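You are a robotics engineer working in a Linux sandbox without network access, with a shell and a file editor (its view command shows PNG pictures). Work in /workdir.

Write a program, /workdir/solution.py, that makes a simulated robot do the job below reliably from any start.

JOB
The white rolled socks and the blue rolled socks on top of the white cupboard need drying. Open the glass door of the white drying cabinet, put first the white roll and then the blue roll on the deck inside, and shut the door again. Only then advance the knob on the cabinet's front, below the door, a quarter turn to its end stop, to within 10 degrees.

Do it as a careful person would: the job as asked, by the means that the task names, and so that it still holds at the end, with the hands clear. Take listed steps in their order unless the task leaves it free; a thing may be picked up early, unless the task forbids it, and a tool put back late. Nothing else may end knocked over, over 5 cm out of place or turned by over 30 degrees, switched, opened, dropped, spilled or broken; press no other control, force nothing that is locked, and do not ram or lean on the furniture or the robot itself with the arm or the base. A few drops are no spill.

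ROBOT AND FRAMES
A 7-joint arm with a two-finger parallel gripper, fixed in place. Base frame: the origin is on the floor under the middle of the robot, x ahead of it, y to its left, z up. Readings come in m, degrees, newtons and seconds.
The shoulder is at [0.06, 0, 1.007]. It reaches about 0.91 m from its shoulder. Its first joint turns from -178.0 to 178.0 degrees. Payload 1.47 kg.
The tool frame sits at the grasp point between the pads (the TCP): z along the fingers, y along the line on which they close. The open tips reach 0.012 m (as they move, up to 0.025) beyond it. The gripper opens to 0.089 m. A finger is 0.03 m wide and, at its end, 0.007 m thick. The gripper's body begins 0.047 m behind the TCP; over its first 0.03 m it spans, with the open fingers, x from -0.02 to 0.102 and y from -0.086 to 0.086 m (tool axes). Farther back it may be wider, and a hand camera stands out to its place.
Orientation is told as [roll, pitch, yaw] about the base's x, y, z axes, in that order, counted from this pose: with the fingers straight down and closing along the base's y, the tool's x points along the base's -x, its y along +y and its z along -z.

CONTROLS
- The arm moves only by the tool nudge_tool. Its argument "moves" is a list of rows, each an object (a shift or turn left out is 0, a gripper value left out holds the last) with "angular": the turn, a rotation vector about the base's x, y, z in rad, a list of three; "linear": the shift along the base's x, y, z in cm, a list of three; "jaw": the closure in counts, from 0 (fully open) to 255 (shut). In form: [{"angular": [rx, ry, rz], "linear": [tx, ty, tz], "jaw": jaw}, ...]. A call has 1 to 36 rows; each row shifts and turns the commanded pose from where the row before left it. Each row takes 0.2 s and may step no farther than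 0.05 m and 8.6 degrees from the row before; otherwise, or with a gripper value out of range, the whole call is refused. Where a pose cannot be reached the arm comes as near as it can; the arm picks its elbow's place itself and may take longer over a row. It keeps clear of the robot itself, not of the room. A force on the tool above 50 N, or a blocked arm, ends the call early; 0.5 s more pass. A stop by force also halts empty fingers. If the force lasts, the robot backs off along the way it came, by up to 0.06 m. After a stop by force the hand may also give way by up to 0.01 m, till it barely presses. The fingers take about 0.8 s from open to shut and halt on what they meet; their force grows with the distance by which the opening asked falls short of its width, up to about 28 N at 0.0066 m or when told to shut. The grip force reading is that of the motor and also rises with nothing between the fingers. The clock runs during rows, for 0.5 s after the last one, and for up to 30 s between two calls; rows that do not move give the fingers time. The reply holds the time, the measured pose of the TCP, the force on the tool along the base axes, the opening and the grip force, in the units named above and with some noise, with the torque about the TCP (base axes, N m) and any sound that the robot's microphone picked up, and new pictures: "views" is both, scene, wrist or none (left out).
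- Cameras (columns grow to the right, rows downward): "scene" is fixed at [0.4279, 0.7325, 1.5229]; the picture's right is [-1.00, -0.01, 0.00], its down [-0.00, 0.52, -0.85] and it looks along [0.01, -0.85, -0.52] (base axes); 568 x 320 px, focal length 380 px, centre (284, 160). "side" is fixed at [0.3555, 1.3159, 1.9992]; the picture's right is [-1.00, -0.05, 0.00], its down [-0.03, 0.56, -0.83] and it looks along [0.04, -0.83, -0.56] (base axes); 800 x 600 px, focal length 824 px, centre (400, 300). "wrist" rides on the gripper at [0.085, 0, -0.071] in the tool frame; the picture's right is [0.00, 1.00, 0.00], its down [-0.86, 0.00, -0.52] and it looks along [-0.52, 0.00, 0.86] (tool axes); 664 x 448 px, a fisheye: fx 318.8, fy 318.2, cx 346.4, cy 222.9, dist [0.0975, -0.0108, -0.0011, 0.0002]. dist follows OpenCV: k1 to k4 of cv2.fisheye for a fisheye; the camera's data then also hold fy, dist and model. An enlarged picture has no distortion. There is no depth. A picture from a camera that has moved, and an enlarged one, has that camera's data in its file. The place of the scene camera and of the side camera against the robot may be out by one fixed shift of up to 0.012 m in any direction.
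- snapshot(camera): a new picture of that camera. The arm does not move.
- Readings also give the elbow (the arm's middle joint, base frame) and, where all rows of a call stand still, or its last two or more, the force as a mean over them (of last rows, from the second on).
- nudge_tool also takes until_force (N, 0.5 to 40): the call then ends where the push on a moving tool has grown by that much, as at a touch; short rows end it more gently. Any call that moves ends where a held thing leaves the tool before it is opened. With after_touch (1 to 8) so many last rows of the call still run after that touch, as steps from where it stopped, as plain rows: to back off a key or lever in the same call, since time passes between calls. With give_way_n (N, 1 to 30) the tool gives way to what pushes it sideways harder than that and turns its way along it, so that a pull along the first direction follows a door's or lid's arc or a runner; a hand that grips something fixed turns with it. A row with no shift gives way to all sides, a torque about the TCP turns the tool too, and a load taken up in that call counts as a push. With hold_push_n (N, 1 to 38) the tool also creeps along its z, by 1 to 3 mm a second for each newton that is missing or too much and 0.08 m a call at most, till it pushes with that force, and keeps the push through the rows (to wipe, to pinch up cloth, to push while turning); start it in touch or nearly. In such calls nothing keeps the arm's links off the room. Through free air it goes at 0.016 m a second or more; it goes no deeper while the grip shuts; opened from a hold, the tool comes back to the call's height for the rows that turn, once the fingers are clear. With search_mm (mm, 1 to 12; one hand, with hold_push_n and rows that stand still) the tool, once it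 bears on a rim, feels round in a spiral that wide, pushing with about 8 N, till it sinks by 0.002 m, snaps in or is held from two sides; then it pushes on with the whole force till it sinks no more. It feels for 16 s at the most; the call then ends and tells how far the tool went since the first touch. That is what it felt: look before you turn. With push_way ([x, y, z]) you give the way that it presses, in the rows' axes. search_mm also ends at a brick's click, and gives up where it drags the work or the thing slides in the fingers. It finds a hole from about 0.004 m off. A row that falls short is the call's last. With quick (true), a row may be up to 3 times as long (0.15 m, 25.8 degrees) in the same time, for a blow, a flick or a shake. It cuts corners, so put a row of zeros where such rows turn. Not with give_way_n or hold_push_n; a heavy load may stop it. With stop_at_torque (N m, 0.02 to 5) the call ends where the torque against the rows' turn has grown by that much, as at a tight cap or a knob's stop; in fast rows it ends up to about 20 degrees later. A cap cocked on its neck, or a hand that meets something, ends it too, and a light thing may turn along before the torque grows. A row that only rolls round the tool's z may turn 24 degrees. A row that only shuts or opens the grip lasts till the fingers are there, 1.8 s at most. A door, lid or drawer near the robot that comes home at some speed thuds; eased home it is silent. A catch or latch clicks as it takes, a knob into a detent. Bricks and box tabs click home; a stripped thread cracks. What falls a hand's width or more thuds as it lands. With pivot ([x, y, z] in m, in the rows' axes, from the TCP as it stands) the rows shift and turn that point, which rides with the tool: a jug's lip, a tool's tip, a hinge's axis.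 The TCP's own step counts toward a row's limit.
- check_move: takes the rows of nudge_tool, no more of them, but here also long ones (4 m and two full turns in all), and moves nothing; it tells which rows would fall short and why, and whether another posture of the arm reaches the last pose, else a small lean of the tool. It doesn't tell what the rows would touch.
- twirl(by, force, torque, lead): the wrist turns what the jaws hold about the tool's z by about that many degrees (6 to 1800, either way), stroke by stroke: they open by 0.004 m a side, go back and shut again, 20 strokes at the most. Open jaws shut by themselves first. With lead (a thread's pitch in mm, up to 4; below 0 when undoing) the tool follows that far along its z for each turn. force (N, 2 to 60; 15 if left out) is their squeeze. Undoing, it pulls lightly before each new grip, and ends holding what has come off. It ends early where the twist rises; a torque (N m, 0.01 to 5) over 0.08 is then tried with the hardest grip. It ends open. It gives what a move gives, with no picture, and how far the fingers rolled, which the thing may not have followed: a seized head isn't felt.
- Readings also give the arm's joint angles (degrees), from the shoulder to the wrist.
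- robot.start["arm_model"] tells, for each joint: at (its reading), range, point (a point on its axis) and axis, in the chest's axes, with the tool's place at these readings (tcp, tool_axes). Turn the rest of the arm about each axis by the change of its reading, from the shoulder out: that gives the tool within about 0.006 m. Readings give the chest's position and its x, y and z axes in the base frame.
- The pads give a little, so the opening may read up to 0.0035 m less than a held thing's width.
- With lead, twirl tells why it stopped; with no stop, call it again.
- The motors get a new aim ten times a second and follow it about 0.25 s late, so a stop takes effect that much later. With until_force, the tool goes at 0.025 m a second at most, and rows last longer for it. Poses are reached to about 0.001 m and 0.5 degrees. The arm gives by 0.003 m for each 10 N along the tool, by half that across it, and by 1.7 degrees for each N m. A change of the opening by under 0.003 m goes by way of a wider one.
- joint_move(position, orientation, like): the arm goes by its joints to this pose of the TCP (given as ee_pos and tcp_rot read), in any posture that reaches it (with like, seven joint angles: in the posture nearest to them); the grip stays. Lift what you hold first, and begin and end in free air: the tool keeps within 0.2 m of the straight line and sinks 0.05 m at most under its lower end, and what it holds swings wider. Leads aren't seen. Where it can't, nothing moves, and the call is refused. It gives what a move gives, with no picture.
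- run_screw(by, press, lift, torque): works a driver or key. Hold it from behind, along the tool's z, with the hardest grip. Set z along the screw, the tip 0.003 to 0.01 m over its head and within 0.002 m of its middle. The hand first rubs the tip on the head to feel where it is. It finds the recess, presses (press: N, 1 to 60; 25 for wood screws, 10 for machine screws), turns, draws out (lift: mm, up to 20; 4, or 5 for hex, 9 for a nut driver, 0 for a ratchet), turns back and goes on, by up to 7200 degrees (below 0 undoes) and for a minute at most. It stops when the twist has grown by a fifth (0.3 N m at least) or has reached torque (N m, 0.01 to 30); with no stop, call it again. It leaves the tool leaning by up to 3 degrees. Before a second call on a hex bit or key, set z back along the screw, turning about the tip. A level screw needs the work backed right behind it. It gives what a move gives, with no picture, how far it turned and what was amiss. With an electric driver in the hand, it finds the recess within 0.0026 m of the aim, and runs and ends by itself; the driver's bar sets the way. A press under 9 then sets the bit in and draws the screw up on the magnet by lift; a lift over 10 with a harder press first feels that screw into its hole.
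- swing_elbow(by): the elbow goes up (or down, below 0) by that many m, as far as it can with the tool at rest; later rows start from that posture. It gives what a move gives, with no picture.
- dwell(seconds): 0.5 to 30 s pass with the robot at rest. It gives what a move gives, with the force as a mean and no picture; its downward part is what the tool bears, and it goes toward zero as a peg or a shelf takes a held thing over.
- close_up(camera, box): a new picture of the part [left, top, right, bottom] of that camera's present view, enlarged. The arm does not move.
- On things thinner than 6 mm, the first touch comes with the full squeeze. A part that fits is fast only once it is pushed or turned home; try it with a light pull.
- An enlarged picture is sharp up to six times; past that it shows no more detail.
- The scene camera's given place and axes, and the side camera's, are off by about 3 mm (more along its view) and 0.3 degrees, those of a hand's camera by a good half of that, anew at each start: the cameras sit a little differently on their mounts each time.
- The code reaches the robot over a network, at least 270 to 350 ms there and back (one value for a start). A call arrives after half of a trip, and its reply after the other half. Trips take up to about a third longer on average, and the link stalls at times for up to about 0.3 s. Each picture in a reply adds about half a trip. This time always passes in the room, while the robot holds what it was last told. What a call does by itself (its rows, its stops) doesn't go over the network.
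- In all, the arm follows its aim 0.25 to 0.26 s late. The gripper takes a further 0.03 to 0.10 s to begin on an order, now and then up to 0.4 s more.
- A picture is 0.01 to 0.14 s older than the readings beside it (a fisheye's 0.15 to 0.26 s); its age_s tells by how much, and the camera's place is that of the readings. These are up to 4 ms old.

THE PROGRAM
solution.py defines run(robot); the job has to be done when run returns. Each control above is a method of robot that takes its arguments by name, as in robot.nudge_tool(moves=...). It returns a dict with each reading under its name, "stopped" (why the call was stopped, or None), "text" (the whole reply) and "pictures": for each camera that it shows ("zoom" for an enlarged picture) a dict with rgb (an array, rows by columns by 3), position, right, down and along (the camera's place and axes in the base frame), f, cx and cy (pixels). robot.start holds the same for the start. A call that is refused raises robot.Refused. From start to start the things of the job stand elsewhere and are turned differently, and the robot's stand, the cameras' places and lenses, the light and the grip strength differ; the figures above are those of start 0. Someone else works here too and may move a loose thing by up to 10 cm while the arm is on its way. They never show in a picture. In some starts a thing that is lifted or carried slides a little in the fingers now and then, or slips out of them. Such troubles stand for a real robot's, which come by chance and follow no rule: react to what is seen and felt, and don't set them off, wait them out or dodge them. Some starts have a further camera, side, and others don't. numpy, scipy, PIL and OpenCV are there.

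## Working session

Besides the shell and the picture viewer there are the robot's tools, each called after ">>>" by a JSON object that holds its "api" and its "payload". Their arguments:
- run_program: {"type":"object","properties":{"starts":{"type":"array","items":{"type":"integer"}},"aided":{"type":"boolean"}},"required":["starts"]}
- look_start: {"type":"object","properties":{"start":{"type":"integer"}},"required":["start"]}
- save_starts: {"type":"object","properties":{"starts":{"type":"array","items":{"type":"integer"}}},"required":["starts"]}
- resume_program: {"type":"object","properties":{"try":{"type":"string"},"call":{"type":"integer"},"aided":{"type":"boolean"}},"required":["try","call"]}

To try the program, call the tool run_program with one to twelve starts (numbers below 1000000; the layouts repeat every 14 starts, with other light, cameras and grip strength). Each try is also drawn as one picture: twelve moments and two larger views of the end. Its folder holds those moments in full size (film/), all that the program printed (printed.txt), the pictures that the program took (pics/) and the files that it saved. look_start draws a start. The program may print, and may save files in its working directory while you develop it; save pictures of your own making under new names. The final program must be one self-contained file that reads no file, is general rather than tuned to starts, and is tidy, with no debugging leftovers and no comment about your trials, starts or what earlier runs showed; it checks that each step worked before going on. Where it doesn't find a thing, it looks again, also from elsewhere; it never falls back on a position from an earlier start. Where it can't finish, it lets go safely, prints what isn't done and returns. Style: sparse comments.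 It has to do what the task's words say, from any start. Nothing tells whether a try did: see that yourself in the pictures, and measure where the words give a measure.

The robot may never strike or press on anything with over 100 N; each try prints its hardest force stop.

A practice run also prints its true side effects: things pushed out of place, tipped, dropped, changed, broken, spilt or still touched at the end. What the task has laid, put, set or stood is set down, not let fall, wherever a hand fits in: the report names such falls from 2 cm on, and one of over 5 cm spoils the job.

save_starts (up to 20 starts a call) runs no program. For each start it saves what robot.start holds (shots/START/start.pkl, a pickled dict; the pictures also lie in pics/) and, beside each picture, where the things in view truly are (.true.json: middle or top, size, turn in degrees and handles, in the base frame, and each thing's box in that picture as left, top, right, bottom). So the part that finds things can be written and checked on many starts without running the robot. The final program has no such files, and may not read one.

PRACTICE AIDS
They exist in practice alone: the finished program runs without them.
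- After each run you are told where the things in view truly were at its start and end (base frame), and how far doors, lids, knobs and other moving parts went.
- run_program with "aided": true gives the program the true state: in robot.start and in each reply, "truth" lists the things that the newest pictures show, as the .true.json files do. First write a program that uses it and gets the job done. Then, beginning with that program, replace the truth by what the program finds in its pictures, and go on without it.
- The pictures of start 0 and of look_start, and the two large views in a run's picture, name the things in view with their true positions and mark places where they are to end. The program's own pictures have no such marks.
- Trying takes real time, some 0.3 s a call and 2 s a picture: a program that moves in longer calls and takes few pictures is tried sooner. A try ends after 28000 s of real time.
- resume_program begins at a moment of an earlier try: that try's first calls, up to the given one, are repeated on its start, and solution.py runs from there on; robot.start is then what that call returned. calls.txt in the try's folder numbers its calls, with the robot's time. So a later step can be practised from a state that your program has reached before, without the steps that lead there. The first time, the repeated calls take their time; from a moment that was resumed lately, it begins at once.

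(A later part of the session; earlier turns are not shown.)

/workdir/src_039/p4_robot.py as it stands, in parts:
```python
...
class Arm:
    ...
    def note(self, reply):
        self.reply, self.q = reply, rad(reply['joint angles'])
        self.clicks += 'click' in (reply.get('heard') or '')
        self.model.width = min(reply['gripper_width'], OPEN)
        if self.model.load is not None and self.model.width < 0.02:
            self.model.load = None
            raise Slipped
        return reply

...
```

>>> {"api": "run_program", "payload": {"starts": [226,227,228,229,230,231,232,233,234,235,236,237]}}

```text
start 226: the program ran to its end; ended at 418 s after 144 calls; force stops 0; side effects: none; picture: runs/040_start226/film.png
truly, at the start (base frame, m): shoe dryer door middle [0.695, 0.155, 0.985], turned to 0.0 degrees (shut 0.0, open 110.0); rolled socks middle [0.484, 0.391, 0.83], turned -24.0 degrees; rolled socks middle [0.518, 0.543, 0.83], turned 130.0 degrees; shoe dryer knob middle [0.728, 0.101, 0.829], turned to 0.0 degrees (shut 0.0, open 90.0)
truly, at the end (base frame, m): shoe dryer door middle [0.695, 0.155, 0.985], turned to 0.0 degrees (shut 0.0, open 110.0); rolled socks middle [0.806, 0.191, 0.894], turned 27.0 degrees; rolled socks middle [0.73, 0.249, 0.895], turned -143.0 degrees; shoe dryer knob middle [0.728, 0.101, 0.829], turned to 90.0 degrees (shut 0.0, open 90.0)
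truly, parts that move: shoe dryer door turns from 0 (shut) to 110 (open) degrees: 0 at the start, 0 to 106.1 on the way, 0 at the end; shoe dryer knob turns from 0 (shut) to 90 (open) degrees: 0 at the start, 0 to 90 on the way, 90 at the end; top right shoe care cupboard drawer slides from 0 (shut) to 348 (open) mm: 0 at the start, 0 to 0 on the way, 0 at the end; top left shoe care cupboard drawer slides from 0 (shut) to 348 (open) mm: 0 at the start, 0 to 0 on the way, 0 at the end; shoe care cupboard door turns from 0 (shut) to 108 (open) degrees: 0 at the start, 0 to 0 on the way, 0 at the end; shoe dryer fan turns from 0 (shut) to 360 (open) degrees: 0 at the start, 0 to 0 on the way, 0 at the end; dampness needle turns from 0 (shut) to 64 (open) degrees: -0 at the start, -0 to -0 on the way, -0 at the end
Both rolls are on the deck, the door is shut and the knob is at its end stop.

start 227: the program ran to its end; ended at 400 s after 138 calls; force stops 0; side effects: none; picture: runs/040_start227/film.png
truly, at the start (base frame, m): shoe dryer door middle [0.651, -0.382, 0.985], turned to 0.0 degrees (shut 0.0, open 110.0); rolled socks middle [0.657, 0.101, 0.83], turned 77.0 degrees; shoe dryer top [0.828, -0.37, 0.864], turned -90.0 degrees; rolled socks middle [0.654, -0.068, 0.83], turned 82.0 degrees; shoe dryer knob middle [0.636, -0.443, 0.829], turned to 0.0 degrees (shut 0.0, open 90.0)
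truly, at the end (base frame, m): shoe dryer door middle [0.651, -0.382, 0.985], turned to 0.0 degrees (shut 0.0, open 110.0); rolled socks middle [0.742, -0.448, 0.894], turned 159.0 degrees; rolled socks middle [0.739, -0.329, 0.894], turned -169.0 degrees; shoe dryer knob middle [0.636, -0.443, 0.829], turned to 90.0 degrees (shut 0.0, open 90.0)
truly, parts that move: shoe dryer door turns from 0 (shut) to 110 (open) degrees: 0 at the start, 0 to 106.5 on the way, 0 at the end; shoe dryer knob turns from 0 (shut) to 90 (open) degrees: 0 at the start, 0 to 90 on the way, 90 at the end; top right shoe care cupboard drawer slides from 0 (shut) to 348 (open) mm: 0 at the start, 0 to 0 on the way, 0 at the end; top left shoe care cupboard drawer slides from 0 (shut) to 348 (open) mm: 0 at the start, 0 to 0 on the way, 0 at the end; shoe care cupboard door turns from 0 (shut) to 108 (open) degrees: 0 at the start, 0 to 0 on the way, 0 at the end; dampness needle turns from 0 (shut) to 64 (open) degrees: -0 at the start, -0 to -0 on the way, -0 at the end; shoe dryer fan turns from 0 (shut) to 360 (open) degrees: 0 at the start, 0 to 0 on the way, 0 at the end
Both rolls are on the deck, the door is shut and the knob is at its end stop.

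start 228: the program ran to its end; ended at 426 s after 138 calls; force stops 0; side effects: none; picture: runs/040_start228/film.png
truly, at the start (base frame, m): shoe dryer door middle [0.582, 0.501, 0.985], turned to 0.0 degrees (shut 0.0, open 110.0); rolled socks middle [0.3, 0.501, 0.83], turned -22.0 degrees; shoe dryer top [0.57, 0.678, 0.864], turned 0.0 degrees; rolled socks middle [0.324, 0.655, 0.83], turned -127.0 degrees; shoe dryer knob middle [0.643, 0.486, 0.829], turned to 0.0 degrees (shut 0.0, open 90.0)
truly, at the end (base frame, m): shoe dryer door middle [0.582, 0.501, 0.985], turned to 0.0 degrees (shut 0.0, open 110.0); rolled socks middle [0.634, 0.592, 0.894], turned 63.0 degrees; shoe dryer top [0.57, 0.678, 0.864], turned 0.0 degrees; rolled socks middle [0.527, 0.578, 0.894], turned -80.0 degrees; shoe dryer knob middle [0.643, 0.486, 0.829], turned to 90.0 degrees (shut 0.0, open 90.0)
truly, parts that move: shoe dryer door turns from 0 (shut) to 110 (open) degrees: 0 at the start, 0 to 106.6 on the way, 0 at the end; shoe dryer knob turns from 0 (shut) to 90 (open) degrees: 0 at the start, 0 to 90 on the way, 90 at the end; top right shoe care cupboard drawer slides from 0 (shut) to 348 (open) mm: 0 at the start, 0 to 0 on the way, 0 at the end; shoe care cupboard door turns from 0 (shut) to 108 (open) degrees: 0 at the start, 0 to 0 on the way, 0 at the end; shoe dryer fan turns from 0 (shut) to 360 (open) degrees: -0 at the start, -0 to -0 on the way, -0 at the end; dampness needle turns from 0 (shut) to 64 (open) degrees: -0 at the start, -0 to -0 on the way, -0 at the end
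Both rolls are on the deck, the door is shut and the knob is at its end stop.

start 229: the program ran to its end; ended at 421 s after 139 calls; force stops 0; side effects: none; picture: runs/040_start229/film.png
truly, at the start (base frame, m): shoe dryer door middle [0.601, -0.382, 0.985], turned to 0.0 degrees (shut 0.0, open 110.0); rolled socks middle [0.697, -0.133, 0.83], turned -1.0 degrees; rolled socks middle [0.613, 0.036, 0.83], turned -98.0 degrees; shoe dryer knob middle [0.586, -0.443, 0.829], turned to 0.0 degrees (shut 0.0, open 90.0)
truly, at the end (base frame, m): shoe dryer door middle [0.6, -0.382, 0.985], turned to 0.0 degrees (shut 0.0, open 110.0); rolled socks middle [0.691, -0.44, 0.894], turned -4.0 degrees; rolled socks middle [0.699, -0.342, 0.894], turned -15.0 degrees; shoe dryer knob middle [0.586, -0.443, 0.829], turned to 90.0 degrees (shut 0.0, open 90.0)
truly, parts that move: shoe dryer door turns from 0 (shut) to 110 (open) degrees: 0 at the start, 0 to 105.9 on the way, 0 at the end; shoe dryer knob turns from 0 (shut) to 90 (open) degrees: 0 at the start, 0 to 90 on the way, 90 at the end; top right shoe care cupboard drawer slides from 0 (shut) to 348 (open) mm: 0 at the start, 0 to 0 on the way, 0 at the end; shoe dryer fan turns from 0 (shut) to 360 (open) degrees: -0 at the start, -0 to -0 on the way, -0 at the end; shoe care cupboard door turns from 0 (shut) to 108 (open) degrees: 0 at the start, 0 to 0 on the way, 0 at the end; dampness needle turns from 0 (shut) to 64 (open) degrees: -0 at the start, -0 to -0 on the way, -0 at the end
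Both rolls are on the deck, the door is shut and the knob is at its end stop.

start 230: the program ran to its end; ended at 481 s after 165 calls; force stops 0; side effects: none; picture: runs/040_start230/film.png
truly, at the start (base frame, m): shoe dryer door middle [0.836, 0.225, 0.985], turned to 0.0 degrees (shut 0.0, open 110.0); rolled socks middle [0.775, 0.544, 0.83], turned 95.0 degrees; rolled socks middle [0.501, 0.551, 0.83], turned -41.0 degrees; shoe dryer knob middle [0.869, 0.172, 0.829], turned to 0.0 degrees (shut 0.0, open 90.0)
truly, at the end (base frame, m): shoe dryer door middle [0.836, 0.225, 0.985], turned to 0.0 degrees (shut 0.0, open 110.0); rolled socks middle [0.927, 0.246, 0.894], turned 34.0 degrees; rolled socks middle [0.863, 0.317, 0.894], turned 24.0 degrees; shoe dryer knob middle [0.869, 0.172, 0.829], turned to 90.0 degrees (shut 0.0, open 90.0)
truly, parts that move: shoe dryer door turns from 0 (shut) to 110 (open) degrees: 0 at the start, 0 to 106.7 on the way, 0 at the end; shoe dryer knob turns from 0 (shut) to 90 (open) degrees: 0 at the start, 0 to 90 on the way, 90 at the end; shoe dryer fan turns from 0 (shut) to 360 (open) degrees: -0 at the start, -0 to -0 on the way, 0 at the end; top right shoe care cupboard drawer slides from 0 (shut) to 348 (open) mm: 0 at the start, 0 to 0 on the way, 0 at the end; shoe care cupboard door turns from 0 (shut) to 108 (open) degrees: 0 at the start, 0 to 0 on the way, 0 at the end; top left shoe care cupboard drawer slides from 0 (shut) to 348 (open) mm: 0 at the start, 0 to 0 on the way, 0 at the end; dampness needle turns from 0 (shut) to 64 (open) degrees: -0 at the start, -0 to -0 on the way, -0 at the end
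Both rolls are on the deck, the door is shut and the knob is at its end stop.

start 231: the program ran to its end; ended at 393 s after 134 calls; force stops 0; side effects: none; picture: runs/040_start231/film.png
truly, at the start (base frame, m): shoe dryer door middle [0.532, 0.451, 0.985], turned to 0.0 degrees (shut 0.0, open 110.0); rolled socks middle [0.122, 0.611, 0.83], turned 87.0 degrees; shoe dryer top [0.52, 0.628, 0.864], turned 0.0 degrees; rolled socks middle [0.019, 0.555, 0.83], turned -10.0 degrees; shoe dryer knob middle [0.593, 0.436, 0.829], turned to 0.0 degrees (shut 0.0, open 90.0)
truly, at the end (base frame, m): shoe dryer door middle [0.532, 0.451, 0.985], turned to 0.0 degrees (shut 0.0, open 110.0); rolled socks middle [0.581, 0.553, 0.894], turned 86.0 degrees; shoe dryer top [0.52, 0.628, 0.864], turned 0.0 degrees; rolled socks middle [0.485, 0.536, 0.894], turned -77.0 degrees; shoe dryer knob middle [0.593, 0.436, 0.829], turned to 90.0 degrees (shut 0.0, open 90.0)
truly, parts that move: shoe dryer door turns from 0 (shut) to 110 (open) degrees: 0 at the start, 0 to 106.2 on the way, 0 at the end; shoe dryer knob turns from 0 (shut) to 90 (open) degrees: 0 at the start, 0 to 90 on the way, 90 at the end; top right shoe care cupboard drawer slides from 0 (shut) to 348 (open) mm: 0 at the start, 0 to 0 on the way, 0 at the end; top left shoe care cupboard drawer slides from 0 (shut) to 348 (open) mm: 0 at the start, 0 to 0 on the way, 0 at the end; shoe dryer fan turns from 0 (shut) to 360 (open) degrees: 0 at the start, 0 to 0 on the way, 0 at the end; dampness needle turns from 0 (shut) to 64 (open) degrees: -0 at the start, -0 to -0 on the way, -0 at the end
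Both rolls are on the deck, the door is shut and the knob is at its end stop.

start 232: the program ran to its end; ended at 390 s after 137 calls; force stops 0; side effects: none; picture: runs/040_start232/film.png
truly, at the start (base frame, m): shoe dryer door middle [0.651, -0.432, 0.985], turned to 0.0 degrees (shut 0.0, open 110.0); rolled socks middle [0.799, -0.141, 0.83], turned 161.0 degrees; rolled socks middle [0.679, -0.012, 0.83], turned -161.0 degrees; shoe dryer knob middle [0.636, -0.493, 0.829], turned to 0.0 degrees (shut 0.0, open 90.0)
truly, at the end (base frame, m): shoe dryer door middle [0.65, -0.432, 0.985], turned to 0.0 degrees (shut 0.0, open 110.0); rolled socks middle [0.731, -0.488, 0.894], turned 161.0 degrees; shoe dryer top [0.828, -0.42, 0.864], turned -90.0 degrees; rolled socks middle [0.755, -0.363, 0.894], turned -163.0 degrees; shoe dryer knob middle [0.636, -0.493, 0.829], turned to 90.0 degrees (shut 0.0, open 90.0)
truly, parts that move: shoe dryer door turns from 0 (shut) to 110 (open) degrees: 0 at the start, 0 to 106.2 on the way, 0 at the end; shoe dryer knob turns from 0 (shut) to 90 (open) degrees: 0 at the start, 0 to 90 on the way, 90 at the end; top right shoe care cupboard drawer slides from 0 (shut) to 348 (open) mm: 0 at the start, 0 to 0 on the way, 0 at the end; top left shoe care cupboard drawer slides from 0 (shut) to 348 (open) mm: 0 at the start, 0 to 0 on the way, 0 at the end; shoe dryer fan turns from 0 (shut) to 360 (open) degrees: 0 at the start, 0 to 0 on the way, -0 at the end; shoe care cupboard door turns from 0 (shut) to 108 (open) degrees: 0 at the start, 0 to 0 on the way, 0 at the end; dampness needle turns from 0 (shut) to 64 (open) degrees: -0 at the start, -0 to -0 on the way, -0 at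 the end
Both rolls are on the deck, the door is shut and the knob is at its end stop.

start 233: the program ran to its end; ended at 437 s after 152 calls; force stops 0; side effects: none; picture: runs/040_start233/film.png
truly, at the start (base frame, m): shoe dryer door middle [0.836, 0.225, 0.985], turned to 0.0 degrees (shut 0.0, open 110.0); rolled socks middle [0.59, 0.547, 0.83], turned -82.0 degrees; rolled socks middle [0.732, 0.623, 0.83], turned -138.0 degrees; shoe dryer knob middle [0.869, 0.172, 0.829], turned to 0.0 degrees (shut 0.0, open 90.0)
truly, at the end (base frame, m): shoe dryer door middle [0.836, 0.225, 0.985], turned to 0.0 degrees (shut 0.0, open 110.0); rolled socks middle [0.935, 0.259, 0.894], turned -159.0 degrees; shoe dryer top [0.953, 0.36, 0.864], turned -45.0 degrees; rolled socks middle [0.838, 0.336, 0.894], turned -113.0 degrees; shoe dryer knob middle [0.869, 0.172, 0.829], turned to 90.0 degrees (shut 0.0, open 90.0)
truly, parts that move: shoe dryer door turns from 0 (shut) to 110 (open) degrees: 0 at the start, 0 to 106.7 on the way, 0 at the end; shoe dryer knob turns from 0 (shut) to 90 (open) degrees: 0 at the start, 0 to 90 on the way, 90 at the end; top left shoe care cupboard drawer slides from 0 (shut) to 348 (open) mm: 0 at the start, 0 to 0 on the way, 0 at the end; shoe care cupboard door turns from 0 (shut) to 108 (open) degrees: 0 at the start, 0 to 0 on the way, 0 at the end; top right shoe care cupboard drawer slides from 0 (shut) to 348 (open) mm: 0 at the start, 0 to 0 on the way, 0 at the end; shoe dryer fan turns from 0 (shut) to 360 (open) degrees: 0 at the start, 0 to 0 on the way, -0 at the end; dampness needle turns from 0 (shut) to 64 (open) degrees: -0 at the start, -0 to -0 on the way, -0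 at the end
Both rolls are on the deck, the door is shut and the knob is at its end stop.

start 234: the program ran to its end; ended at 419 s after 148 calls; force stops 0; side effects: none; picture: runs/040_start234/film.png
truly, at the start (base frame, m): shoe dryer door middle [0.836, 0.225, 0.985], turned to 0.0 degrees (shut 0.0, open 110.0); rolled socks middle [0.499, 0.566, 0.83], turned -76.0 degrees; shoe dryer top [0.953, 0.359, 0.864], turned -45.0 degrees; rolled socks middle [0.716, 0.634, 0.83], turned 79.0 degrees; shoe dryer knob middle [0.869, 0.172, 0.829], turned to 0.0 degrees (shut 0.0, open 90.0)
truly, at the end (base frame, m): shoe dryer door middle [0.836, 0.225, 0.985], turned to 0.0 degrees (shut 0.0, open 110.0); rolled socks middle [0.935, 0.243, 0.894], turned -155.0 degrees; rolled socks middle [0.845, 0.33, 0.894], turned 61.0 degrees; shoe dryer knob middle [0.869, 0.172, 0.829], turned to 90.0 degrees (shut 0.0, open 90.0)
truly, parts that move: shoe dryer door turns from 0 (shut) to 110 (open) degrees: 0 at the start, 0 to 106.6 on the way, 0 at the end; shoe dryer knob turns from 0 (shut) to 90 (open) degrees: 0 at the start, 0 to 90 on the way, 90 at the end; shoe dryer fan turns from 0 (shut) to 360 (open) degrees: -0 at the start, -0 to -0 on the way, -0 at the end; top right shoe care cupboard drawer slides from 0 (shut) to 348 (open) mm: 0 at the start, 0 to 0 on the way, 0 at the end; top left shoe care cupboard drawer slides from 0 (shut) to 348 (open) mm: 0 at the start, 0 to 0 on the way, 0 at the end; shoe care cupboard door turns from 0 (shut) to 108 (open) degrees: 0 at the start, 0 to 0 on the way, 0 at the end; dampness needle turns from 0 (shut) to 64 (open) degrees: -0 at the start, -0 to -0 on the way,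 -0 at the end
Both rolls are on the deck, the door is shut and the knob is at its end stop.

start 235: the program ran to its end; ended at 410 s after 137 calls; force stops 0; side effects: none; picture: runs/040_start235/film.png
truly, at the start (base frame, m): shoe dryer door middle [0.601, -0.432, 0.985], turned to 0.0 degrees (shut 0.0, open 110.0); rolled socks middle [0.629, 0.091, 0.83], turned 3.0 degrees; shoe dryer top [0.778, -0.42, 0.864], turned -90.0 degrees; rolled socks middle [0.628, -0.07, 0.83], turned -26.0 degrees; shoe dryer knob middle [0.586, -0.493, 0.829], turned to 0.0 degrees (shut 0.0, open 90.0)
truly, at the end (base frame, m): shoe dryer door middle [0.601, -0.432, 0.985], turned to 0.0 degrees (shut 0.0, open 110.0); rolled socks middle [0.697, -0.499, 0.895], turned -16.0 degrees; rolled socks middle [0.679, -0.391, 0.895], turned -10.0 degrees; shoe dryer knob middle [0.586, -0.493, 0.829], turned to 90.0 degrees (shut 0.0, open 90.0)
truly, parts that move: shoe dryer door turns from 0 (shut) to 110 (open) degrees: 0 at the start, 0 to 106.3 on the way, 0 at the end; shoe dryer knob turns from 0 (shut) to 90 (open) degrees: 0 at the start, 0 to 90 on the way, 90 at the end; top right shoe care cupboard drawer slides from 0 (shut) to 348 (open) mm: 0 at the start, 0 to 0 on the way, 0 at the end; top left shoe care cupboard drawer slides from 0 (shut) to 348 (open) mm: 0 at the start, 0 to 0 on the way, 0 at the end; shoe dryer fan turns from 0 (shut) to 360 (open) degrees: -0 at the start, -0 to -0 on the way, -0 at the end; shoe care cupboard door turns from 0 (shut) to 108 (open) degrees: 0 at the start, 0 to 0 on the way, 0 at the end; dampness needle turns from 0 (shut) to 64 (open) degrees: -0 at the start, -0 to -0 on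 the way, -0 at the end
Both rolls are on the deck, the door is shut and the knob is at its end stop.

start 236: the program ran to its end; ended at 580 s after 184 calls; force stops 0; side effects: none; picture: runs/040_start236/film.png
truly, at the start (base frame, m): shoe dryer door middle [0.695, -0.128, 0.985], turned to 0.0 degrees (shut 0.0, open 110.0); rolled socks middle [0.439, 0.234, 0.83], turned 11.0 degrees; shoe dryer top [0.812, 0.006, 0.864], turned -45.0 degrees; rolled socks middle [0.629, 0.147, 0.83], turned 50.0 degrees; shoe dryer knob middle [0.728, -0.181, 0.829], turned to 0.0 degrees (shut 0.0, open 90.0)
truly, at the end (base frame, m): shoe dryer door middle [0.695, -0.128, 0.985], turned to 0.0 degrees (shut 0.0, open 110.0); rolled socks middle [0.797, -0.111, 0.895], turned 36.0 degrees; shoe dryer top [0.812, 0.006, 0.864], turned -45.0 degrees; rolled socks middle [0.713, -0.028, 0.895], turned 45.0 degrees; shoe dryer knob middle [0.728, -0.181, 0.829], turned to 90.0 degrees (shut 0.0, open 90.0)
truly, parts that move: shoe dryer door turns from 0 (shut) to 110 (open) degrees: 0 at the start, 0 to 105.4 on the way, 0 at the end; shoe dryer knob turns from 0 (shut) to 90 (open) degrees: 0 at the start, 0 to 90 on the way, 90 at the end; top right shoe care cupboard drawer slides from 0 (shut) to 348 (open) mm: 0 at the start, 0 to 0 on the way, 0 at the end; shoe dryer fan turns from 0 (shut) to 360 (open) degrees: -0 at the start, -0 to -0 on the way, -0 at the end; shoe care cupboard door turns from 0 (shut) to 108 (open) degrees: 0 at the start, 0 to 0 on the way, 0 at the end; top left shoe care cupboard drawer slides from 0 (shut) to 348 (open) mm: 0 at the start, 0 to 0 on the way, 0 at the end; dampness needle turns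 from 0 (shut) to 64 (open) degrees: -0 at the start, -0 to -0 on the way, -0 at the end
Both rolls are on the deck, the door is shut and the knob is at its end stop.

start 237: the program ran to its end; ended at 489 s after 164 calls; force stops 0; side effects: none; picture: runs/040_start237/film.png
truly, at the start (base frame, m): shoe dryer door middle [0.836, 0.225, 0.985], turned to 0.0 degrees (shut 0.0, open 110.0); rolled socks middle [0.565, 0.637, 0.83], turned 122.0 degrees; shoe dryer top [0.953, 0.36, 0.864], turned -45.0 degrees; rolled socks middle [0.746, 0.613, 0.83], turned -119.0 degrees; shoe dryer knob middle [0.869, 0.172, 0.829], turned to 0.0 degrees (shut 0.0, open 90.0)
truly, at the end (base frame, m): shoe dryer door middle [0.836, 0.225, 0.985], turned to 0.0 degrees (shut 0.0, open 110.0); rolled socks middle [0.934, 0.248, 0.894], turned 31.0 degrees; shoe dryer top [0.953, 0.36, 0.864], turned -45.0 degrees; rolled socks middle [0.852, 0.324, 0.894], turned -122.0 degrees; shoe dryer knob middle [0.869, 0.172, 0.829], turned to 90.0 degrees (shut 0.0, open 90.0)
truly, parts that move: shoe dryer door turns from 0 (shut) to 110 (open) degrees: 0 at the start, 0 to 106.5 on the way, 0 at the end; shoe dryer knob turns from 0 (shut) to 90 (open) degrees: 0 at the start, 0 to 90 on the way, 90 at the end; top right shoe care cupboard drawer slides from 0 (shut) to 348 (open) mm: 0 at the start, 0 to 0 on the way, 0 at the end; top left shoe care cupboard drawer slides from 0 (shut) to 348 (open) mm: 0 at the start, 0 to 0 on the way, 0 at the end; shoe dryer fan turns from 0 (shut) to 360 (open) degrees: -0 at the start, -0 to -0 on the way, -0 at the end; shoe care cupboard door turns from 0 (shut) to 108 (open) degrees: 0 at the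 start, 0 to 0 on the way, 0 at the end; dampness needle turns from 0 (shut) to 64 (open) degrees: -0 at the start, -0 to -0 on the way, -0 at the end
Both rolls are on the deck, the door is shut and the knob is at its end stop.
```

View /workdir/runs/040_start236/film.png

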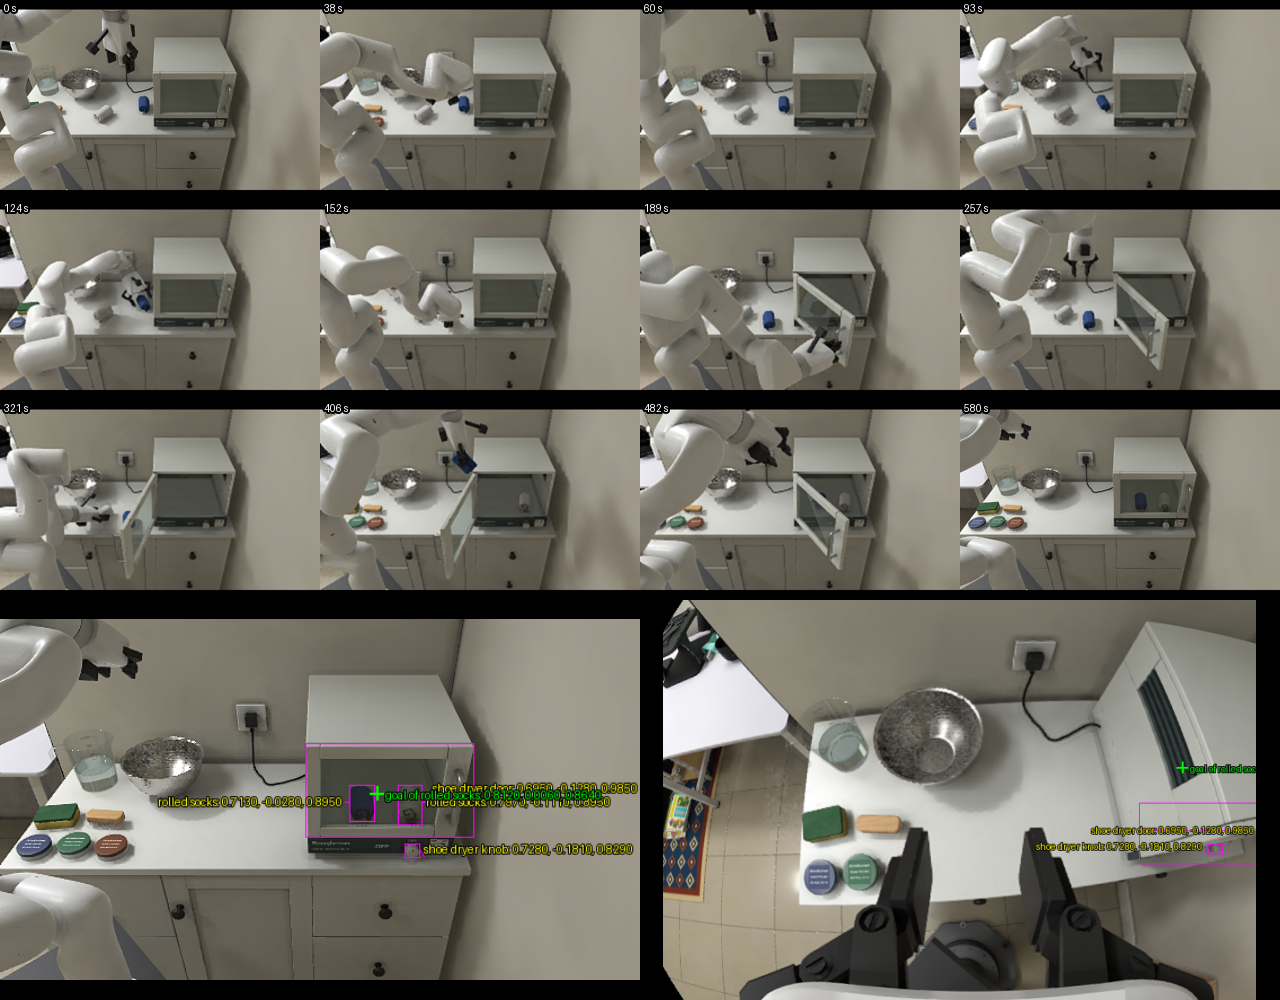

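```bash
cd /workdir; cat /tmp/fake2.txt; grep -il "slip\|left the\|thud" runs/040_start*/calls.txt; ls runs/040_start236; head -c 1500 runs/040_start236/calls.txt
```

```text
15 [-0.534  0.4  ] 0 [0.008 0.224] -64 [0.129 0.157] -8 t 347 cpu 47 least 0.011 [ 0.068 -0.232  0.911] n 2 len 2.95 noroute 5 noway 0 
22 [-0.384  0.4  ] 0 [0.009 0.219] 19 [0.153 0.21 ] 54 t 399 cpu 41 least 0.001 [ 0.083 -0.122  0.91 ] n 3 len 3.47 noroute 4 noway 2 
28 [-0.402  0.442] -45 [0.006 0.07 ] -31 [0.141 0.152] 57 t 388 cpu 37 least 0.001 [ 0.069 -0.209  0.907] n 3 len 3.76 noroute 4 noway 4 
35 [-0.602  0.392] -45 [0.029 0.344] -26 [0.105 0.225] -72 t 398 cpu 37 least 0.001 [ 0.076 -0.085  0.909] n 6 len 4.39 noroute 0 noway 16 Stopped: there is no free way to the knob. Not done: turn the knob.
40 [-0.352  0.308] 45 [0.011 0.259] 76 [0.086 0.155] 18 t 353 cpu 41 least 0.007 [0.109 0.092 1.365] n 2 len 2.85 noroute 4 noway 0 
calls.txt
film
film.png
pics
printed.txt
solution.py
1 12.2 s nudge_tool
2 17.1 s nudge_tool
3 22.0 s nudge_tool
4 25.9 s nudge_tool
5 26.3 s snapshot
6 32.3 s nudge_tool
7 36.6 s nudge_tool
8 36.9 s snapshot
9 38.2 s close_up
10 39.0 s snapshot
11 39.7 s close_up
12 43.4 s nudge_tool
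13 50.0 s nudge_tool
14 54.9 s nudge_tool
15 59.9 s nudge_tool
16 64.7 s nudge_tool
17 69.8 s nudge_tool
18 73.2 s nudge_tool
19 73.5 s snapshot
20 74.2 s close_up
21 79.3 s nudge_tool
22 79.6 s snapshot
23 82.1 s nudge_tool
24 83.7 s nudge_tool
25 87.5 s nudge_tool
26 89.4 s nudge_tool
27 89.8 s snapshot
28 90.4 s close_up
29 93.1 s nudge_tool
30 99.7 s nudge_tool
31 104.7 s nudge_tool
32 109.9 s nudge_tool
33 114.7 s nudge_tool
34 117.2 s nudge_tool
35 117.6 s snapshot
36 118.3 s close_up
37 123.3 s nudge_tool
38 123.6 s snapshot
39 125.8 s nudge_tool
40 127.5 s nudge_tool
41 133.6 s nudge_tool
42 138.5 s nudge_tool
43 143.4 s nudge_tool
44 147.5 s nudge_tool
45 151.9 s nudge_tool
46 153.6 s nudge_tool
47 155.3 s dwell
48 156.9 s nudge_tool
49 159.0 s nudge_tool
50 159.3 s snapshot
51 160.0 s close_up
52 162.2 s nudge_tool
53 168.6 s nudge_tool
54 173.3 s nudge_tool
55 173.7 s snapshot
56 177.3 s nudge_tool
57 178.8 s nudge_tool
58 181.5 s nudge_tool
59 184.2 s nudge_tool
60 186.8 s nudge_tool
61 189.5 s nudge_tool
62 191.0 s nudge_tool
63 192.4 s nudge_tool
64 193.9 s nudge_tool
65 194.2 s snapshot
66 195.5 s nudge_tool
67 212.9 s nudge_tool
68 217.8 s nudge_tool
69 221.3 s nudge_tool
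70 237.5 s nudge_tool
71 242.1 s nudge_tool
72 257.4 s nudge
```

```bash
cd /workdir; python - <<'E'
p='src/p4_robot.py'; s=open(p).read()
s=s.replace('''            self.model.load = None
            raise Slipped''','''            self.model.load = None
            print('A roll has slipped out of the fingers.')
            raise Slipped''')
open(p,'w').write(s)
E
./build.sh; python -c "import solution"; diff solution.py runs/040_start236/solution.py; cp -r src src_041
```

```text
720d719
<             print('A roll has slipped out of the fingers.')
```

>>> {"api": "run_program", "payload": {"starts": [238,239,240,241,242,243,244,245,246,247,248,249]}}

```text
start 238: the program ran to its end; ended at 380 s after 133 calls; force stops 0; side effects: none; picture: runs/041_start238/film.png
truly, at the start (base frame, m): shoe dryer door middle [0.601, -0.382, 0.985], turned to 0.0 degrees (shut 0.0, open 110.0); rolled socks middle [0.603, 0.128, 0.83], turned 43.0 degrees; shoe dryer top [0.778, -0.37, 0.864], turned -90.0 degrees; rolled socks middle [0.657, -0.002, 0.83], turned -45.0 degrees; shoe dryer knob middle [0.586, -0.443, 0.829], turned to 0.0 degrees (shut 0.0, open 90.0)
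truly, at the end (base frame, m): shoe dryer door middle [0.601, -0.382, 0.985], turned to 0.0 degrees (shut 0.0, open 110.0); rolled socks middle [0.696, -0.441, 0.894], turned -14.0 degrees; rolled socks middle [0.691, -0.315, 0.894], turned 18.0 degrees; shoe dryer knob middle [0.586, -0.443, 0.829], turned to 90.0 degrees (shut 0.0, open 90.0)
truly, parts that move: shoe dryer door turns from 0 (shut) to 110 (open) degrees: 0 at the start, 0 to 106 on the way, 0 at the end; shoe dryer knob turns from 0 (shut) to 90 (open) degrees: 0 at the start, 0 to 90 on the way, 90 at the end; top right shoe care cupboard drawer slides from 0 (shut) to 348 (open) mm: 0 at the start, 0 to 0 on the way, 0 at the end; top left shoe care cupboard drawer slides from 0 (shut) to 348 (open) mm: 0 at the start, 0 to 0 on the way, 0 at the end; shoe dryer fan turns from 0 (shut) to 360 (open) degrees: 0 at the start, 0 to 0 on the way, 0 at the end; dampness needle turns from 0 (shut) to 64 (open) degrees: -0 at the start, -0 to -0 on the way, -0 at the end; shoe care cupboard door turns from 0 (shut) to 108 (open) degrees: 0 at the start, 0 to 0 on the way, 0 at the end
Both rolls are on the deck, the door is shut and the knob is at its end stop.

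start 239: the program ran to its end; ended at 228 s after 79 calls; force stops 0; side effects: none; picture: runs/041_start239/film.png
truly, at the start (base frame, m): shoe dryer door middle [0.836, 0.296, 0.985], turned to 0.0 degrees (shut 0.0, open 110.0); rolled socks middle [0.576, 0.636, 0.83], turned 90.0 degrees; shoe dryer top [0.953, 0.43, 0.864], turned -45.0 degrees; rolled socks middle [0.723, 0.772, 0.83], turned -140.0 degrees; shoe dryer knob middle [0.869, 0.243, 0.829], turned to 0.0 degrees (shut 0.0, open 90.0)
truly, at the end (base frame, m): shoe dryer door middle [0.546, 0.327, 0.985], turned to 106.4 degrees (shut 0.0, open 110.0); rolled socks middle [0.924, 0.326, 0.894], turned 37.0 degrees; shoe dryer top [0.953, 0.43, 0.864], turned -45.0 degrees; rolled socks middle [0.723, 0.772, 0.83], turned -140.0 degrees; shoe dryer knob middle [0.869, 0.243, 0.829], turned to 0.0 degrees (shut 0.0, open 90.0)
truly, parts that move: shoe dryer door turns from 0 (shut) to 110 (open) degrees: 0 at the start, 0 to 106.4 on the way, 106.4 at the end; shoe dryer knob turns from 0 (shut) to 90 (open) degrees: 0 at the start, 0 to 0 on the way, 0 at the end; top right shoe care cupboard drawer slides from 0 (shut) to 348 (open) mm: 0 at the start, 0 to 0 on the way, 0 at the end; top left shoe care cupboard drawer slides from 0 (shut) to 348 (open) mm: 0 at the start, 0 to 0 on the way, 0 at the end; shoe care cupboard door turns from 0 (shut) to 108 (open) degrees: 0 at the start, 0 to 0 on the way, 0 at the end; shoe dryer fan turns from 0 (shut) to 360 (open) degrees: 0 at the start, 0 to 0 on the way, 0 at the end; dampness needle turns from 0 (shut) to 64 (open) degrees: -0 at the start, -0 to -0 on the way, -0 at the end
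Stopped: the blue roll is out of reach. Not done: put the blue roll on the deck; shut the door; turn the knob.

start 240: the program ran to its end; ended at 384 s after 135 calls; force stops 0; side effects: none; picture: runs/041_start240/film.png
truly, at the start (base frame, m): shoe dryer door middle [0.695, 0.155, 0.985], turned to 0.0 degrees (shut 0.0, open 110.0); rolled socks middle [0.484, 0.391, 0.83], turned -24.0 degrees; rolled socks middle [0.518, 0.543, 0.83], turned 130.0 degrees; shoe dryer knob middle [0.728, 0.101, 0.829], turned to 0.0 degrees (shut 0.0, open 90.0)
truly, at the end (base frame, m): shoe dryer door middle [0.695, 0.155, 0.985], turned to 0.0 degrees (shut 0.0, open 110.0); rolled socks middle [0.806, 0.178, 0.894], turned 32.0 degrees; rolled socks middle [0.723, 0.25, 0.895], turned -118.0 degrees; shoe dryer knob middle [0.728, 0.102, 0.829], turned to 90.0 degrees (shut 0.0, open 90.0)
truly, parts that move: shoe dryer door turns from 0 (shut) to 110 (open) degrees: 0 at the start, 0 to 106.9 on the way, 0 at the end; shoe dryer knob turns from 0 (shut) to 90 (open) degrees: 0 at the start, 0 to 90 on the way, 90 at the end; top right shoe care cupboard drawer slides from 0 (shut) to 348 (open) mm: 0 at the start, 0 to 0 on the way, 0 at the end; top left shoe care cupboard drawer slides from 0 (shut) to 348 (open) mm: 0 at the start, 0 to 0 on the way, 0 at the end; shoe care cupboard door turns from 0 (shut) to 108 (open) degrees: 0 at the start, 0 to 0 on the way, 0 at the end; shoe dryer fan turns from 0 (shut) to 360 (open) degrees: -0 at the start, -0 to -0 on the way, -0 at the end; dampness needle turns from 0 (shut) to 64 (open) degrees: -0 at the start, -0 to -0 on the way, -0 at the end
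Both rolls are on the deck, the door is shut and the knob is at its end stop.

start 241: the program ran to its end; ended at 419 s after 141 calls; force stops 0; side effects: none; picture: runs/041_start241/film.png
truly, at the start (base frame, m): shoe dryer door middle [0.651, -0.382, 0.985], turned to 0.0 degrees (shut 0.0, open 110.0); rolled socks middle [0.657, 0.101, 0.83], turned 77.0 degrees; rolled socks middle [0.654, -0.068, 0.83], turned 82.0 degrees; shoe dryer knob middle [0.636, -0.443, 0.829], turned to 0.0 degrees (shut 0.0, open 90.0)
truly, at the end (base frame, m): shoe dryer door middle [0.651, -0.382, 0.985], turned to 0.0 degrees (shut 0.0, open 110.0); rolled socks middle [0.755, -0.433, 0.894], turned 154.0 degrees; rolled socks middle [0.734, -0.311, 0.894], turned -171.0 degrees; shoe dryer knob middle [0.636, -0.443, 0.829], turned to 90.0 degrees (shut 0.0, open 90.0)
truly, parts that move: shoe dryer door turns from 0 (shut) to 110 (open) degrees: 0 at the start, 0 to 106.4 on the way, 0 at the end; shoe dryer knob turns from 0 (shut) to 90 (open) degrees: 0 at the start, 0 to 90 on the way, 90 at the end; top right shoe care cupboard drawer slides from 0 (shut) to 348 (open) mm: 0 at the start, 0 to 0 on the way, 0 at the end; top left shoe care cupboard drawer slides from 0 (shut) to 348 (open) mm: 0 at the start, 0 to 0 on the way, 0 at the end; shoe dryer fan turns from 0 (shut) to 360 (open) degrees: -0 at the start, -0 to -0 on the way, -0 at the end; shoe care cupboard door turns from 0 (shut) to 108 (open) degrees: 0 at the start, 0 to 0 on the way, 0 at the end; dampness needle turns from 0 (shut) to 64 (open) degrees: -0 at the start, -0 to -0 on the way, -0 at the end
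Both rolls are on the deck, the door is shut and the knob is at its end stop.

start 242: the program ran to its end; ended at 452 s after 147 calls; force stops 0; side effects: none; picture: runs/041_start242/film.png
truly, at the start (base frame, m): shoe dryer door middle [0.582, 0.501, 0.985], turned to 0.0 degrees (shut 0.0, open 110.0); rolled socks middle [0.3, 0.501, 0.83], turned -22.0 degrees; shoe dryer top [0.57, 0.678, 0.864], turned 0.0 degrees; rolled socks middle [0.324, 0.655, 0.83], turned -127.0 degrees; shoe dryer knob middle [0.643, 0.486, 0.829], turned to 0.0 degrees (shut 0.0, open 90.0)
truly, at the end (base frame, m): shoe dryer door middle [0.582, 0.501, 0.985], turned to 0.0 degrees (shut 0.0, open 110.0); rolled socks middle [0.625, 0.597, 0.894], turned 79.0 degrees; rolled socks middle [0.526, 0.581, 0.895], turned -82.0 degrees; shoe dryer knob middle [0.643, 0.486, 0.829], turned to 90.0 degrees (shut 0.0, open 90.0)
truly, parts that move: shoe dryer door turns from 0 (shut) to 110 (open) degrees: 0 at the start, 0 to 105.5 on the way, 0 at the end; shoe dryer knob turns from 0 (shut) to 90 (open) degrees: 0 at the start, 0 to 90 on the way, 90 at the end; top right shoe care cupboard drawer slides from 0 (shut) to 348 (open) mm: 0 at the start, 0 to 0 on the way, 0 at the end; shoe care cupboard door turns from 0 (shut) to 108 (open) degrees: 0 at the start, 0 to 0 on the way, 0 at the end; shoe dryer fan turns from 0 (shut) to 360 (open) degrees: 0 at the start, 0 to 0 on the way, 0 at the end; dampness needle turns from 0 (shut) to 64 (open) degrees: -0 at the start, -0 to -0 on the way, -0 at the end
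Both rolls are on the deck, the door is shut and the knob is at its end stop.

start 243: the program ran to its end; ended at 500 s after 167 calls; force stops 0; side effects: none; picture: runs/041_start243/film.png
truly, at the start (base frame, m): shoe dryer door middle [0.601, -0.382, 0.985], turned to 0.0 degrees (shut 0.0, open 110.0); rolled socks middle [0.697, -0.133, 0.83], turned -1.0 degrees; shoe dryer top [0.778, -0.37, 0.864], turned -90.0 degrees; rolled socks middle [0.613, 0.036, 0.83], turned -98.0 degrees; shoe dryer knob middle [0.586, -0.443, 0.829], turned to 0.0 degrees (shut 0.0, open 90.0)
truly, at the end (base frame, m): shoe dryer door middle [0.601, -0.382, 0.985], turned to 0.0 degrees (shut 0.0, open 110.0); rolled socks middle [0.685, -0.439, 0.895], turned -31.0 degrees; shoe dryer top [0.778, -0.37, 0.864], turned -90.0 degrees; rolled socks middle [0.703, -0.33, 0.895], turned -8.0 degrees; shoe dryer knob middle [0.586, -0.443, 0.829], turned to 90.0 degrees (shut 0.0, open 90.0)
truly, parts that move: shoe dryer door turns from 0 (shut) to 110 (open) degrees: 0 at the start, 0 to 106.3 on the way, 0 at the end; shoe dryer knob turns from 0 (shut) to 90 (open) degrees: 0 at the start, 0 to 90 on the way, 90 at the end; shoe dryer fan turns from 0 (shut) to 360 (open) degrees: -0 at the start, -0 to -0 on the way, 0 at the end; top right shoe care cupboard drawer slides from 0 (shut) to 348 (open) mm: 0 at the start, 0 to 0 on the way, 0 at the end; shoe care cupboard door turns from 0 (shut) to 108 (open) degrees: 0 at the start, 0 to 0 on the way, 0 at the end; dampness needle turns from 0 (shut) to 64 (open) degrees: -0 at the start, -0 to -0 on the way, -0 at the end; top left shoe care cupboard drawer slides from 0 (shut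) to 348 (open) mm: 0 at the start, 0 to 0 on the way, 0 at the end
Both rolls are on the deck, the door is shut and the knob is at its end stop.

start 244: the program ran to its end; ended at 436 s after 147 calls; force stops 0; side effects: none; picture: runs/041_start244/film.png
truly, at the start (base frame, m): shoe dryer door middle [0.836, 0.225, 0.985], turned to 0.0 degrees (shut 0.0, open 110.0); rolled socks middle [0.775, 0.544, 0.83], turned 95.0 degrees; shoe dryer top [0.953, 0.36, 0.864], turned -45.0 degrees; rolled socks middle [0.501, 0.551, 0.83], turned -41.0 degrees; shoe dryer knob middle [0.869, 0.172, 0.829], turned to 0.0 degrees (shut 0.0, open 90.0)
truly, at the end (base frame, m): shoe dryer door middle [0.836, 0.225, 0.985], turned to 0.0 degrees (shut 0.0, open 110.0); rolled socks middle [0.941, 0.256, 0.895], turned 34.0 degrees; shoe dryer top [0.953, 0.36, 0.864], turned -45.0 degrees; rolled socks middle [0.861, 0.315, 0.894], turned 41.0 degrees; shoe dryer knob middle [0.869, 0.172, 0.829], turned to 90.0 degrees (shut 0.0, open 90.0)
truly, parts that move: shoe dryer door turns from 0 (shut) to 110 (open) degrees: 0 at the start, 0 to 106 on the way, 0 at the end; shoe dryer knob turns from 0 (shut) to 90 (open) degrees: 0 at the start, 0 to 90 on the way, 90 at the end; shoe dryer fan turns from 0 (shut) to 360 (open) degrees: -0 at the start, -0 to -0 on the way, -0 at the end; top right shoe care cupboard drawer slides from 0 (shut) to 348 (open) mm: 0 at the start, 0 to 0 on the way, 0 at the end; shoe care cupboard door turns from 0 (shut) to 108 (open) degrees: 0 at the start, 0 to 0 on the way, 0 at the end; top left shoe care cupboard drawer slides from 0 (shut) to 348 (open) mm: 0 at the start, 0 to 0 on the way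, 0 at the end; dampness needle turns from 0 (shut) to 64 (open) degrees: -0 at the start, -0 to -0 on the way, -0 at the end
Both rolls are on the deck, the door is shut and the knob is at its end stop.

start 245: the program ran to its end; ended at 385 s after 133 calls; force stops 0; side effects: none; picture: runs/041_start245/film.png
truly, at the start (base frame, m): shoe dryer door middle [0.532, 0.451, 0.985], turned to 0.0 degrees (shut 0.0, open 110.0); rolled socks middle [0.122, 0.611, 0.83], turned 87.0 degrees; shoe dryer top [0.52, 0.628, 0.864], turned 0.0 degrees; rolled socks middle [0.019, 0.555, 0.83], turned -10.0 degrees; shoe dryer knob middle [0.593, 0.436, 0.829], turned to 0.0 degrees (shut 0.0, open 90.0)
truly, at the end (base frame, m): shoe dryer door middle [0.532, 0.451, 0.985], turned to 0.0 degrees (shut 0.0, open 110.0); rolled socks middle [0.589, 0.536, 0.894], turned 84.0 degrees; shoe dryer top [0.52, 0.628, 0.864], turned 0.0 degrees; rolled socks middle [0.464, 0.533, 0.894], turned -75.0 degrees; shoe dryer knob middle [0.593, 0.436, 0.829], turned to 90.0 degrees (shut 0.0, open 90.0)
truly, parts that move: shoe dryer door turns from 0 (shut) to 110 (open) degrees: 0 at the start, 0 to 106.8 on the way, 0 at the end; shoe dryer knob turns from 0 (shut) to 90 (open) degrees: 0 at the start, 0 to 90 on the way, 90 at the end; top right shoe care cupboard drawer slides from 0 (shut) to 348 (open) mm: 0 at the start, 0 to 0 on the way, 0 at the end; top left shoe care cupboard drawer slides from 0 (shut) to 348 (open) mm: 0 at the start, 0 to 0 on the way, 0 at the end; shoe dryer fan turns from 0 (shut) to 360 (open) degrees: -0 at the start, -0 to -0 on the way, -0 at the end; dampness needle turns from 0 (shut) to 64 (open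) degrees: -0 at the start, -0 to -0 on the way, -0 at the end
Both rolls are on the deck, the door is shut and the knob is at its end stop.

start 246: the program ran to its end; ended at 520 s after 173 calls; force stops 0; side effects: none; picture: runs/041_start246/film.png
truly, at the start (base frame, m): shoe dryer door middle [0.651, -0.432, 0.985], turned to 0.0 degrees (shut 0.0, open 110.0); rolled socks middle [0.799, -0.141, 0.83], turned 161.0 degrees; shoe dryer top [0.828, -0.42, 0.864], turned -90.0 degrees; rolled socks middle [0.679, -0.012, 0.83], turned -161.0 degrees; shoe dryer knob middle [0.636, -0.493, 0.829], turned to 0.0 degrees (shut 0.0, open 90.0)
truly, at the end (base frame, m): shoe dryer door middle [0.651, -0.432, 0.985], turned to 0.0 degrees (shut 0.0, open 110.0); rolled socks middle [0.75, -0.49, 0.894], turned 167.0 degrees; rolled socks middle [0.735, -0.366, 0.894], turned -2.0 degrees; shoe dryer knob middle [0.636, -0.493, 0.829], turned to 90.0 degrees (shut 0.0, open 90.0)
truly, parts that move: shoe dryer door turns from 0 (shut) to 110 (open) degrees: 0 at the start, 0 to 106.6 on the way, 0 at the end; shoe dryer knob turns from 0 (shut) to 90 (open) degrees: 0 at the start, 0 to 90 on the way, 90 at the end; top right shoe care cupboard drawer slides from 0 (shut) to 348 (open) mm: 0 at the start, 0 to 0 on the way, 0 at the end; shoe dryer fan turns from 0 (shut) to 360 (open) degrees: 0 at the start, 0 to 0 on the way, 0 at the end; shoe care cupboard door turns from 0 (shut) to 108 (open) degrees: 0 at the start, 0 to 0 on the way, 0 at the end; top left shoe care cupboard drawer slides from 0 (shut) to 348 (open) mm: 0 at the start, 0 to 0 on the way, 0 at the end; dampness needle turns from 0 (shut) to 64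 (open) degrees: -0 at the start, -0 to -0 on the way, -0 at the end
Both rolls are on the deck, the door is shut and the knob is at its end stop.

start 247: the program ran to its end; ended at 329 s after 115 calls; force stops 0; side effects: none; picture: runs/041_start247/film.png
truly, at the start (base frame, m): shoe dryer door middle [0.836, 0.225, 0.985], turned to 0.0 degrees (shut 0.0, open 110.0); rolled socks middle [0.59, 0.547, 0.83], turned -82.0 degrees; rolled socks middle [0.732, 0.623, 0.83], turned -138.0 degrees; shoe dryer knob middle [0.869, 0.172, 0.829], turned to 0.0 degrees (shut 0.0, open 90.0)
truly, at the end (base frame, m): shoe dryer door middle [0.547, 0.255, 0.985], turned to 105.7 degrees (shut 0.0, open 110.0); rolled socks middle [0.93, 0.25, 0.894], turned -161.0 degrees; shoe dryer top [0.953, 0.36, 0.864], turned -45.0 degrees; rolled socks middle [0.707, 0.688, 0.83], turned -89.0 degrees; shoe dryer knob middle [0.869, 0.172, 0.829], turned to 0.0 degrees (shut 0.0, open 90.0)
truly, parts that move: shoe dryer door turns from 0 (shut) to 110 (open) degrees: 0 at the start, 0 to 105.7 on the way, 105.7 at the end; shoe dryer knob turns from 0 (shut) to 90 (open) degrees: 0 at the start, 0 to 0 on the way, 0 at the end; top left shoe care cupboard drawer slides from 0 (shut) to 348 (open) mm: 0 at the start, 0 to 0 on the way, 0 at the end; shoe care cupboard door turns from 0 (shut) to 108 (open) degrees: 0 at the start, 0 to 0 on the way, 0 at the end; top right shoe care cupboard drawer slides from 0 (shut) to 348 (open) mm: 0 at the start, 0 to 0 on the way, 0 at the end; shoe dryer fan turns from 0 (shut) to 360 (open) degrees: 0 at the start, 0 to 0 on the way, 0 at the end
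Stopped: the blue roll is out of reach. Not done: put the blue roll on the deck; shut the door; turn the knob.

start 248: the program ran to its end; ended at 429 s after 150 calls; force stops 0; side effects: none; picture: runs/041_start248/film.png
truly, at the start (base frame, m): shoe dryer door middle [0.836, 0.225, 0.985], turned to 0.0 degrees (shut 0.0, open 110.0); rolled socks middle [0.498, 0.567, 0.83], turned -75.0 degrees; rolled socks middle [0.716, 0.635, 0.83], turned 79.0 degrees; shoe dryer knob middle [0.869, 0.172, 0.829], turned to 0.0 degrees (shut 0.0, open 90.0)
truly, at the end (base frame, m): shoe dryer door middle [0.836, 0.225, 0.985], turned to 0.0 degrees (shut 0.0, open 110.0); rolled socks middle [0.928, 0.253, 0.895], turned -154.0 degrees; shoe dryer top [0.953, 0.36, 0.864], turned -45.0 degrees; rolled socks middle [0.849, 0.334, 0.894], turned 58.0 degrees; shoe dryer knob middle [0.869, 0.172, 0.829], turned to 90.0 degrees (shut 0.0, open 90.0)
truly, parts that move: shoe dryer door turns from 0 (shut) to 110 (open) degrees: 0 at the start, 0 to 107.3 on the way, 0 at the end; shoe dryer knob turns from 0 (shut) to 90 (open) degrees: 0 at the start, 0 to 90 on the way, 90 at the end; shoe dryer fan turns from 0 (shut) to 360 (open) degrees: -0 at the start, -0 to -0 on the way, -0 at the end; top left shoe care cupboard drawer slides from 0 (shut) to 348 (open) mm: 0 at the start, 0 to 0 on the way, 0 at the end; top right shoe care cupboard drawer slides from 0 (shut) to 348 (open) mm: 0 at the start, 0 to 0 on the way, 0 at the end; shoe care cupboard door turns from 0 (shut) to 108 (open) degrees: 0 at the start, 0 to 0 on the way, 0 at the end; dampness needle turns from 0 (shut) to 64 (open) degrees: -0 at the start,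 -0 to -0 on the way, -0 at the end
Both rolls are on the deck, the door is shut and the knob is at its end stop.

start 249: the program ran to its end; ended at 402 s after 138 calls; force stops 0; side effects: none; picture: runs/041_start249/film.png
truly, at the start (base frame, m): shoe dryer door middle [0.601, -0.432, 0.985], turned to 0.0 degrees (shut 0.0, open 110.0); rolled socks middle [0.629, 0.091, 0.83], turned 3.0 degrees; shoe dryer top [0.778, -0.42, 0.864], turned -90.0 degrees; rolled socks middle [0.628, -0.07, 0.83], turned -26.0 degrees; shoe dryer knob middle [0.586, -0.493, 0.829], turned to 0.0 degrees (shut 0.0, open 90.0)
truly, at the end (base frame, m): shoe dryer door middle [0.601, -0.432, 0.985], turned to 0.0 degrees (shut 0.0, open 110.0); rolled socks middle [0.69, -0.49, 0.895], turned -21.0 degrees; rolled socks middle [0.684, -0.364, 0.895], turned 12.0 degrees; shoe dryer knob middle [0.586, -0.493, 0.829], turned to 90.0 degrees (shut 0.0, open 90.0)
truly, parts that move: shoe dryer door turns from 0 (shut) to 110 (open) degrees: 0 at the start, 0 to 106 on the way, 0 at the end; shoe dryer knob turns from 0 (shut) to 90 (open) degrees: 0 at the start, 0 to 90 on the way, 90 at the end; top right shoe care cupboard drawer slides from 0 (shut) to 348 (open) mm: 0 at the start, 0 to 0 on the way, 0 at the end; top left shoe care cupboard drawer slides from 0 (shut) to 348 (open) mm: 0 at the start, 0 to 0 on the way, 0 at the end; shoe dryer fan turns from 0 (shut) to 360 (open) degrees: -0 at the start, -0 to -0 on the way, -0 at the end; dampness needle turns from 0 (shut) to 64 (open) degrees: -0 at the start, -0 to -0 on the way, -0 at the end; shoe care cupboard door turns from 0 (shut) to 108 (open) degrees: 0 at the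 start, 0 to 0 on the way, 0 at the end
Both rolls are on the deck, the door is shut and the knob is at its end stop.
```

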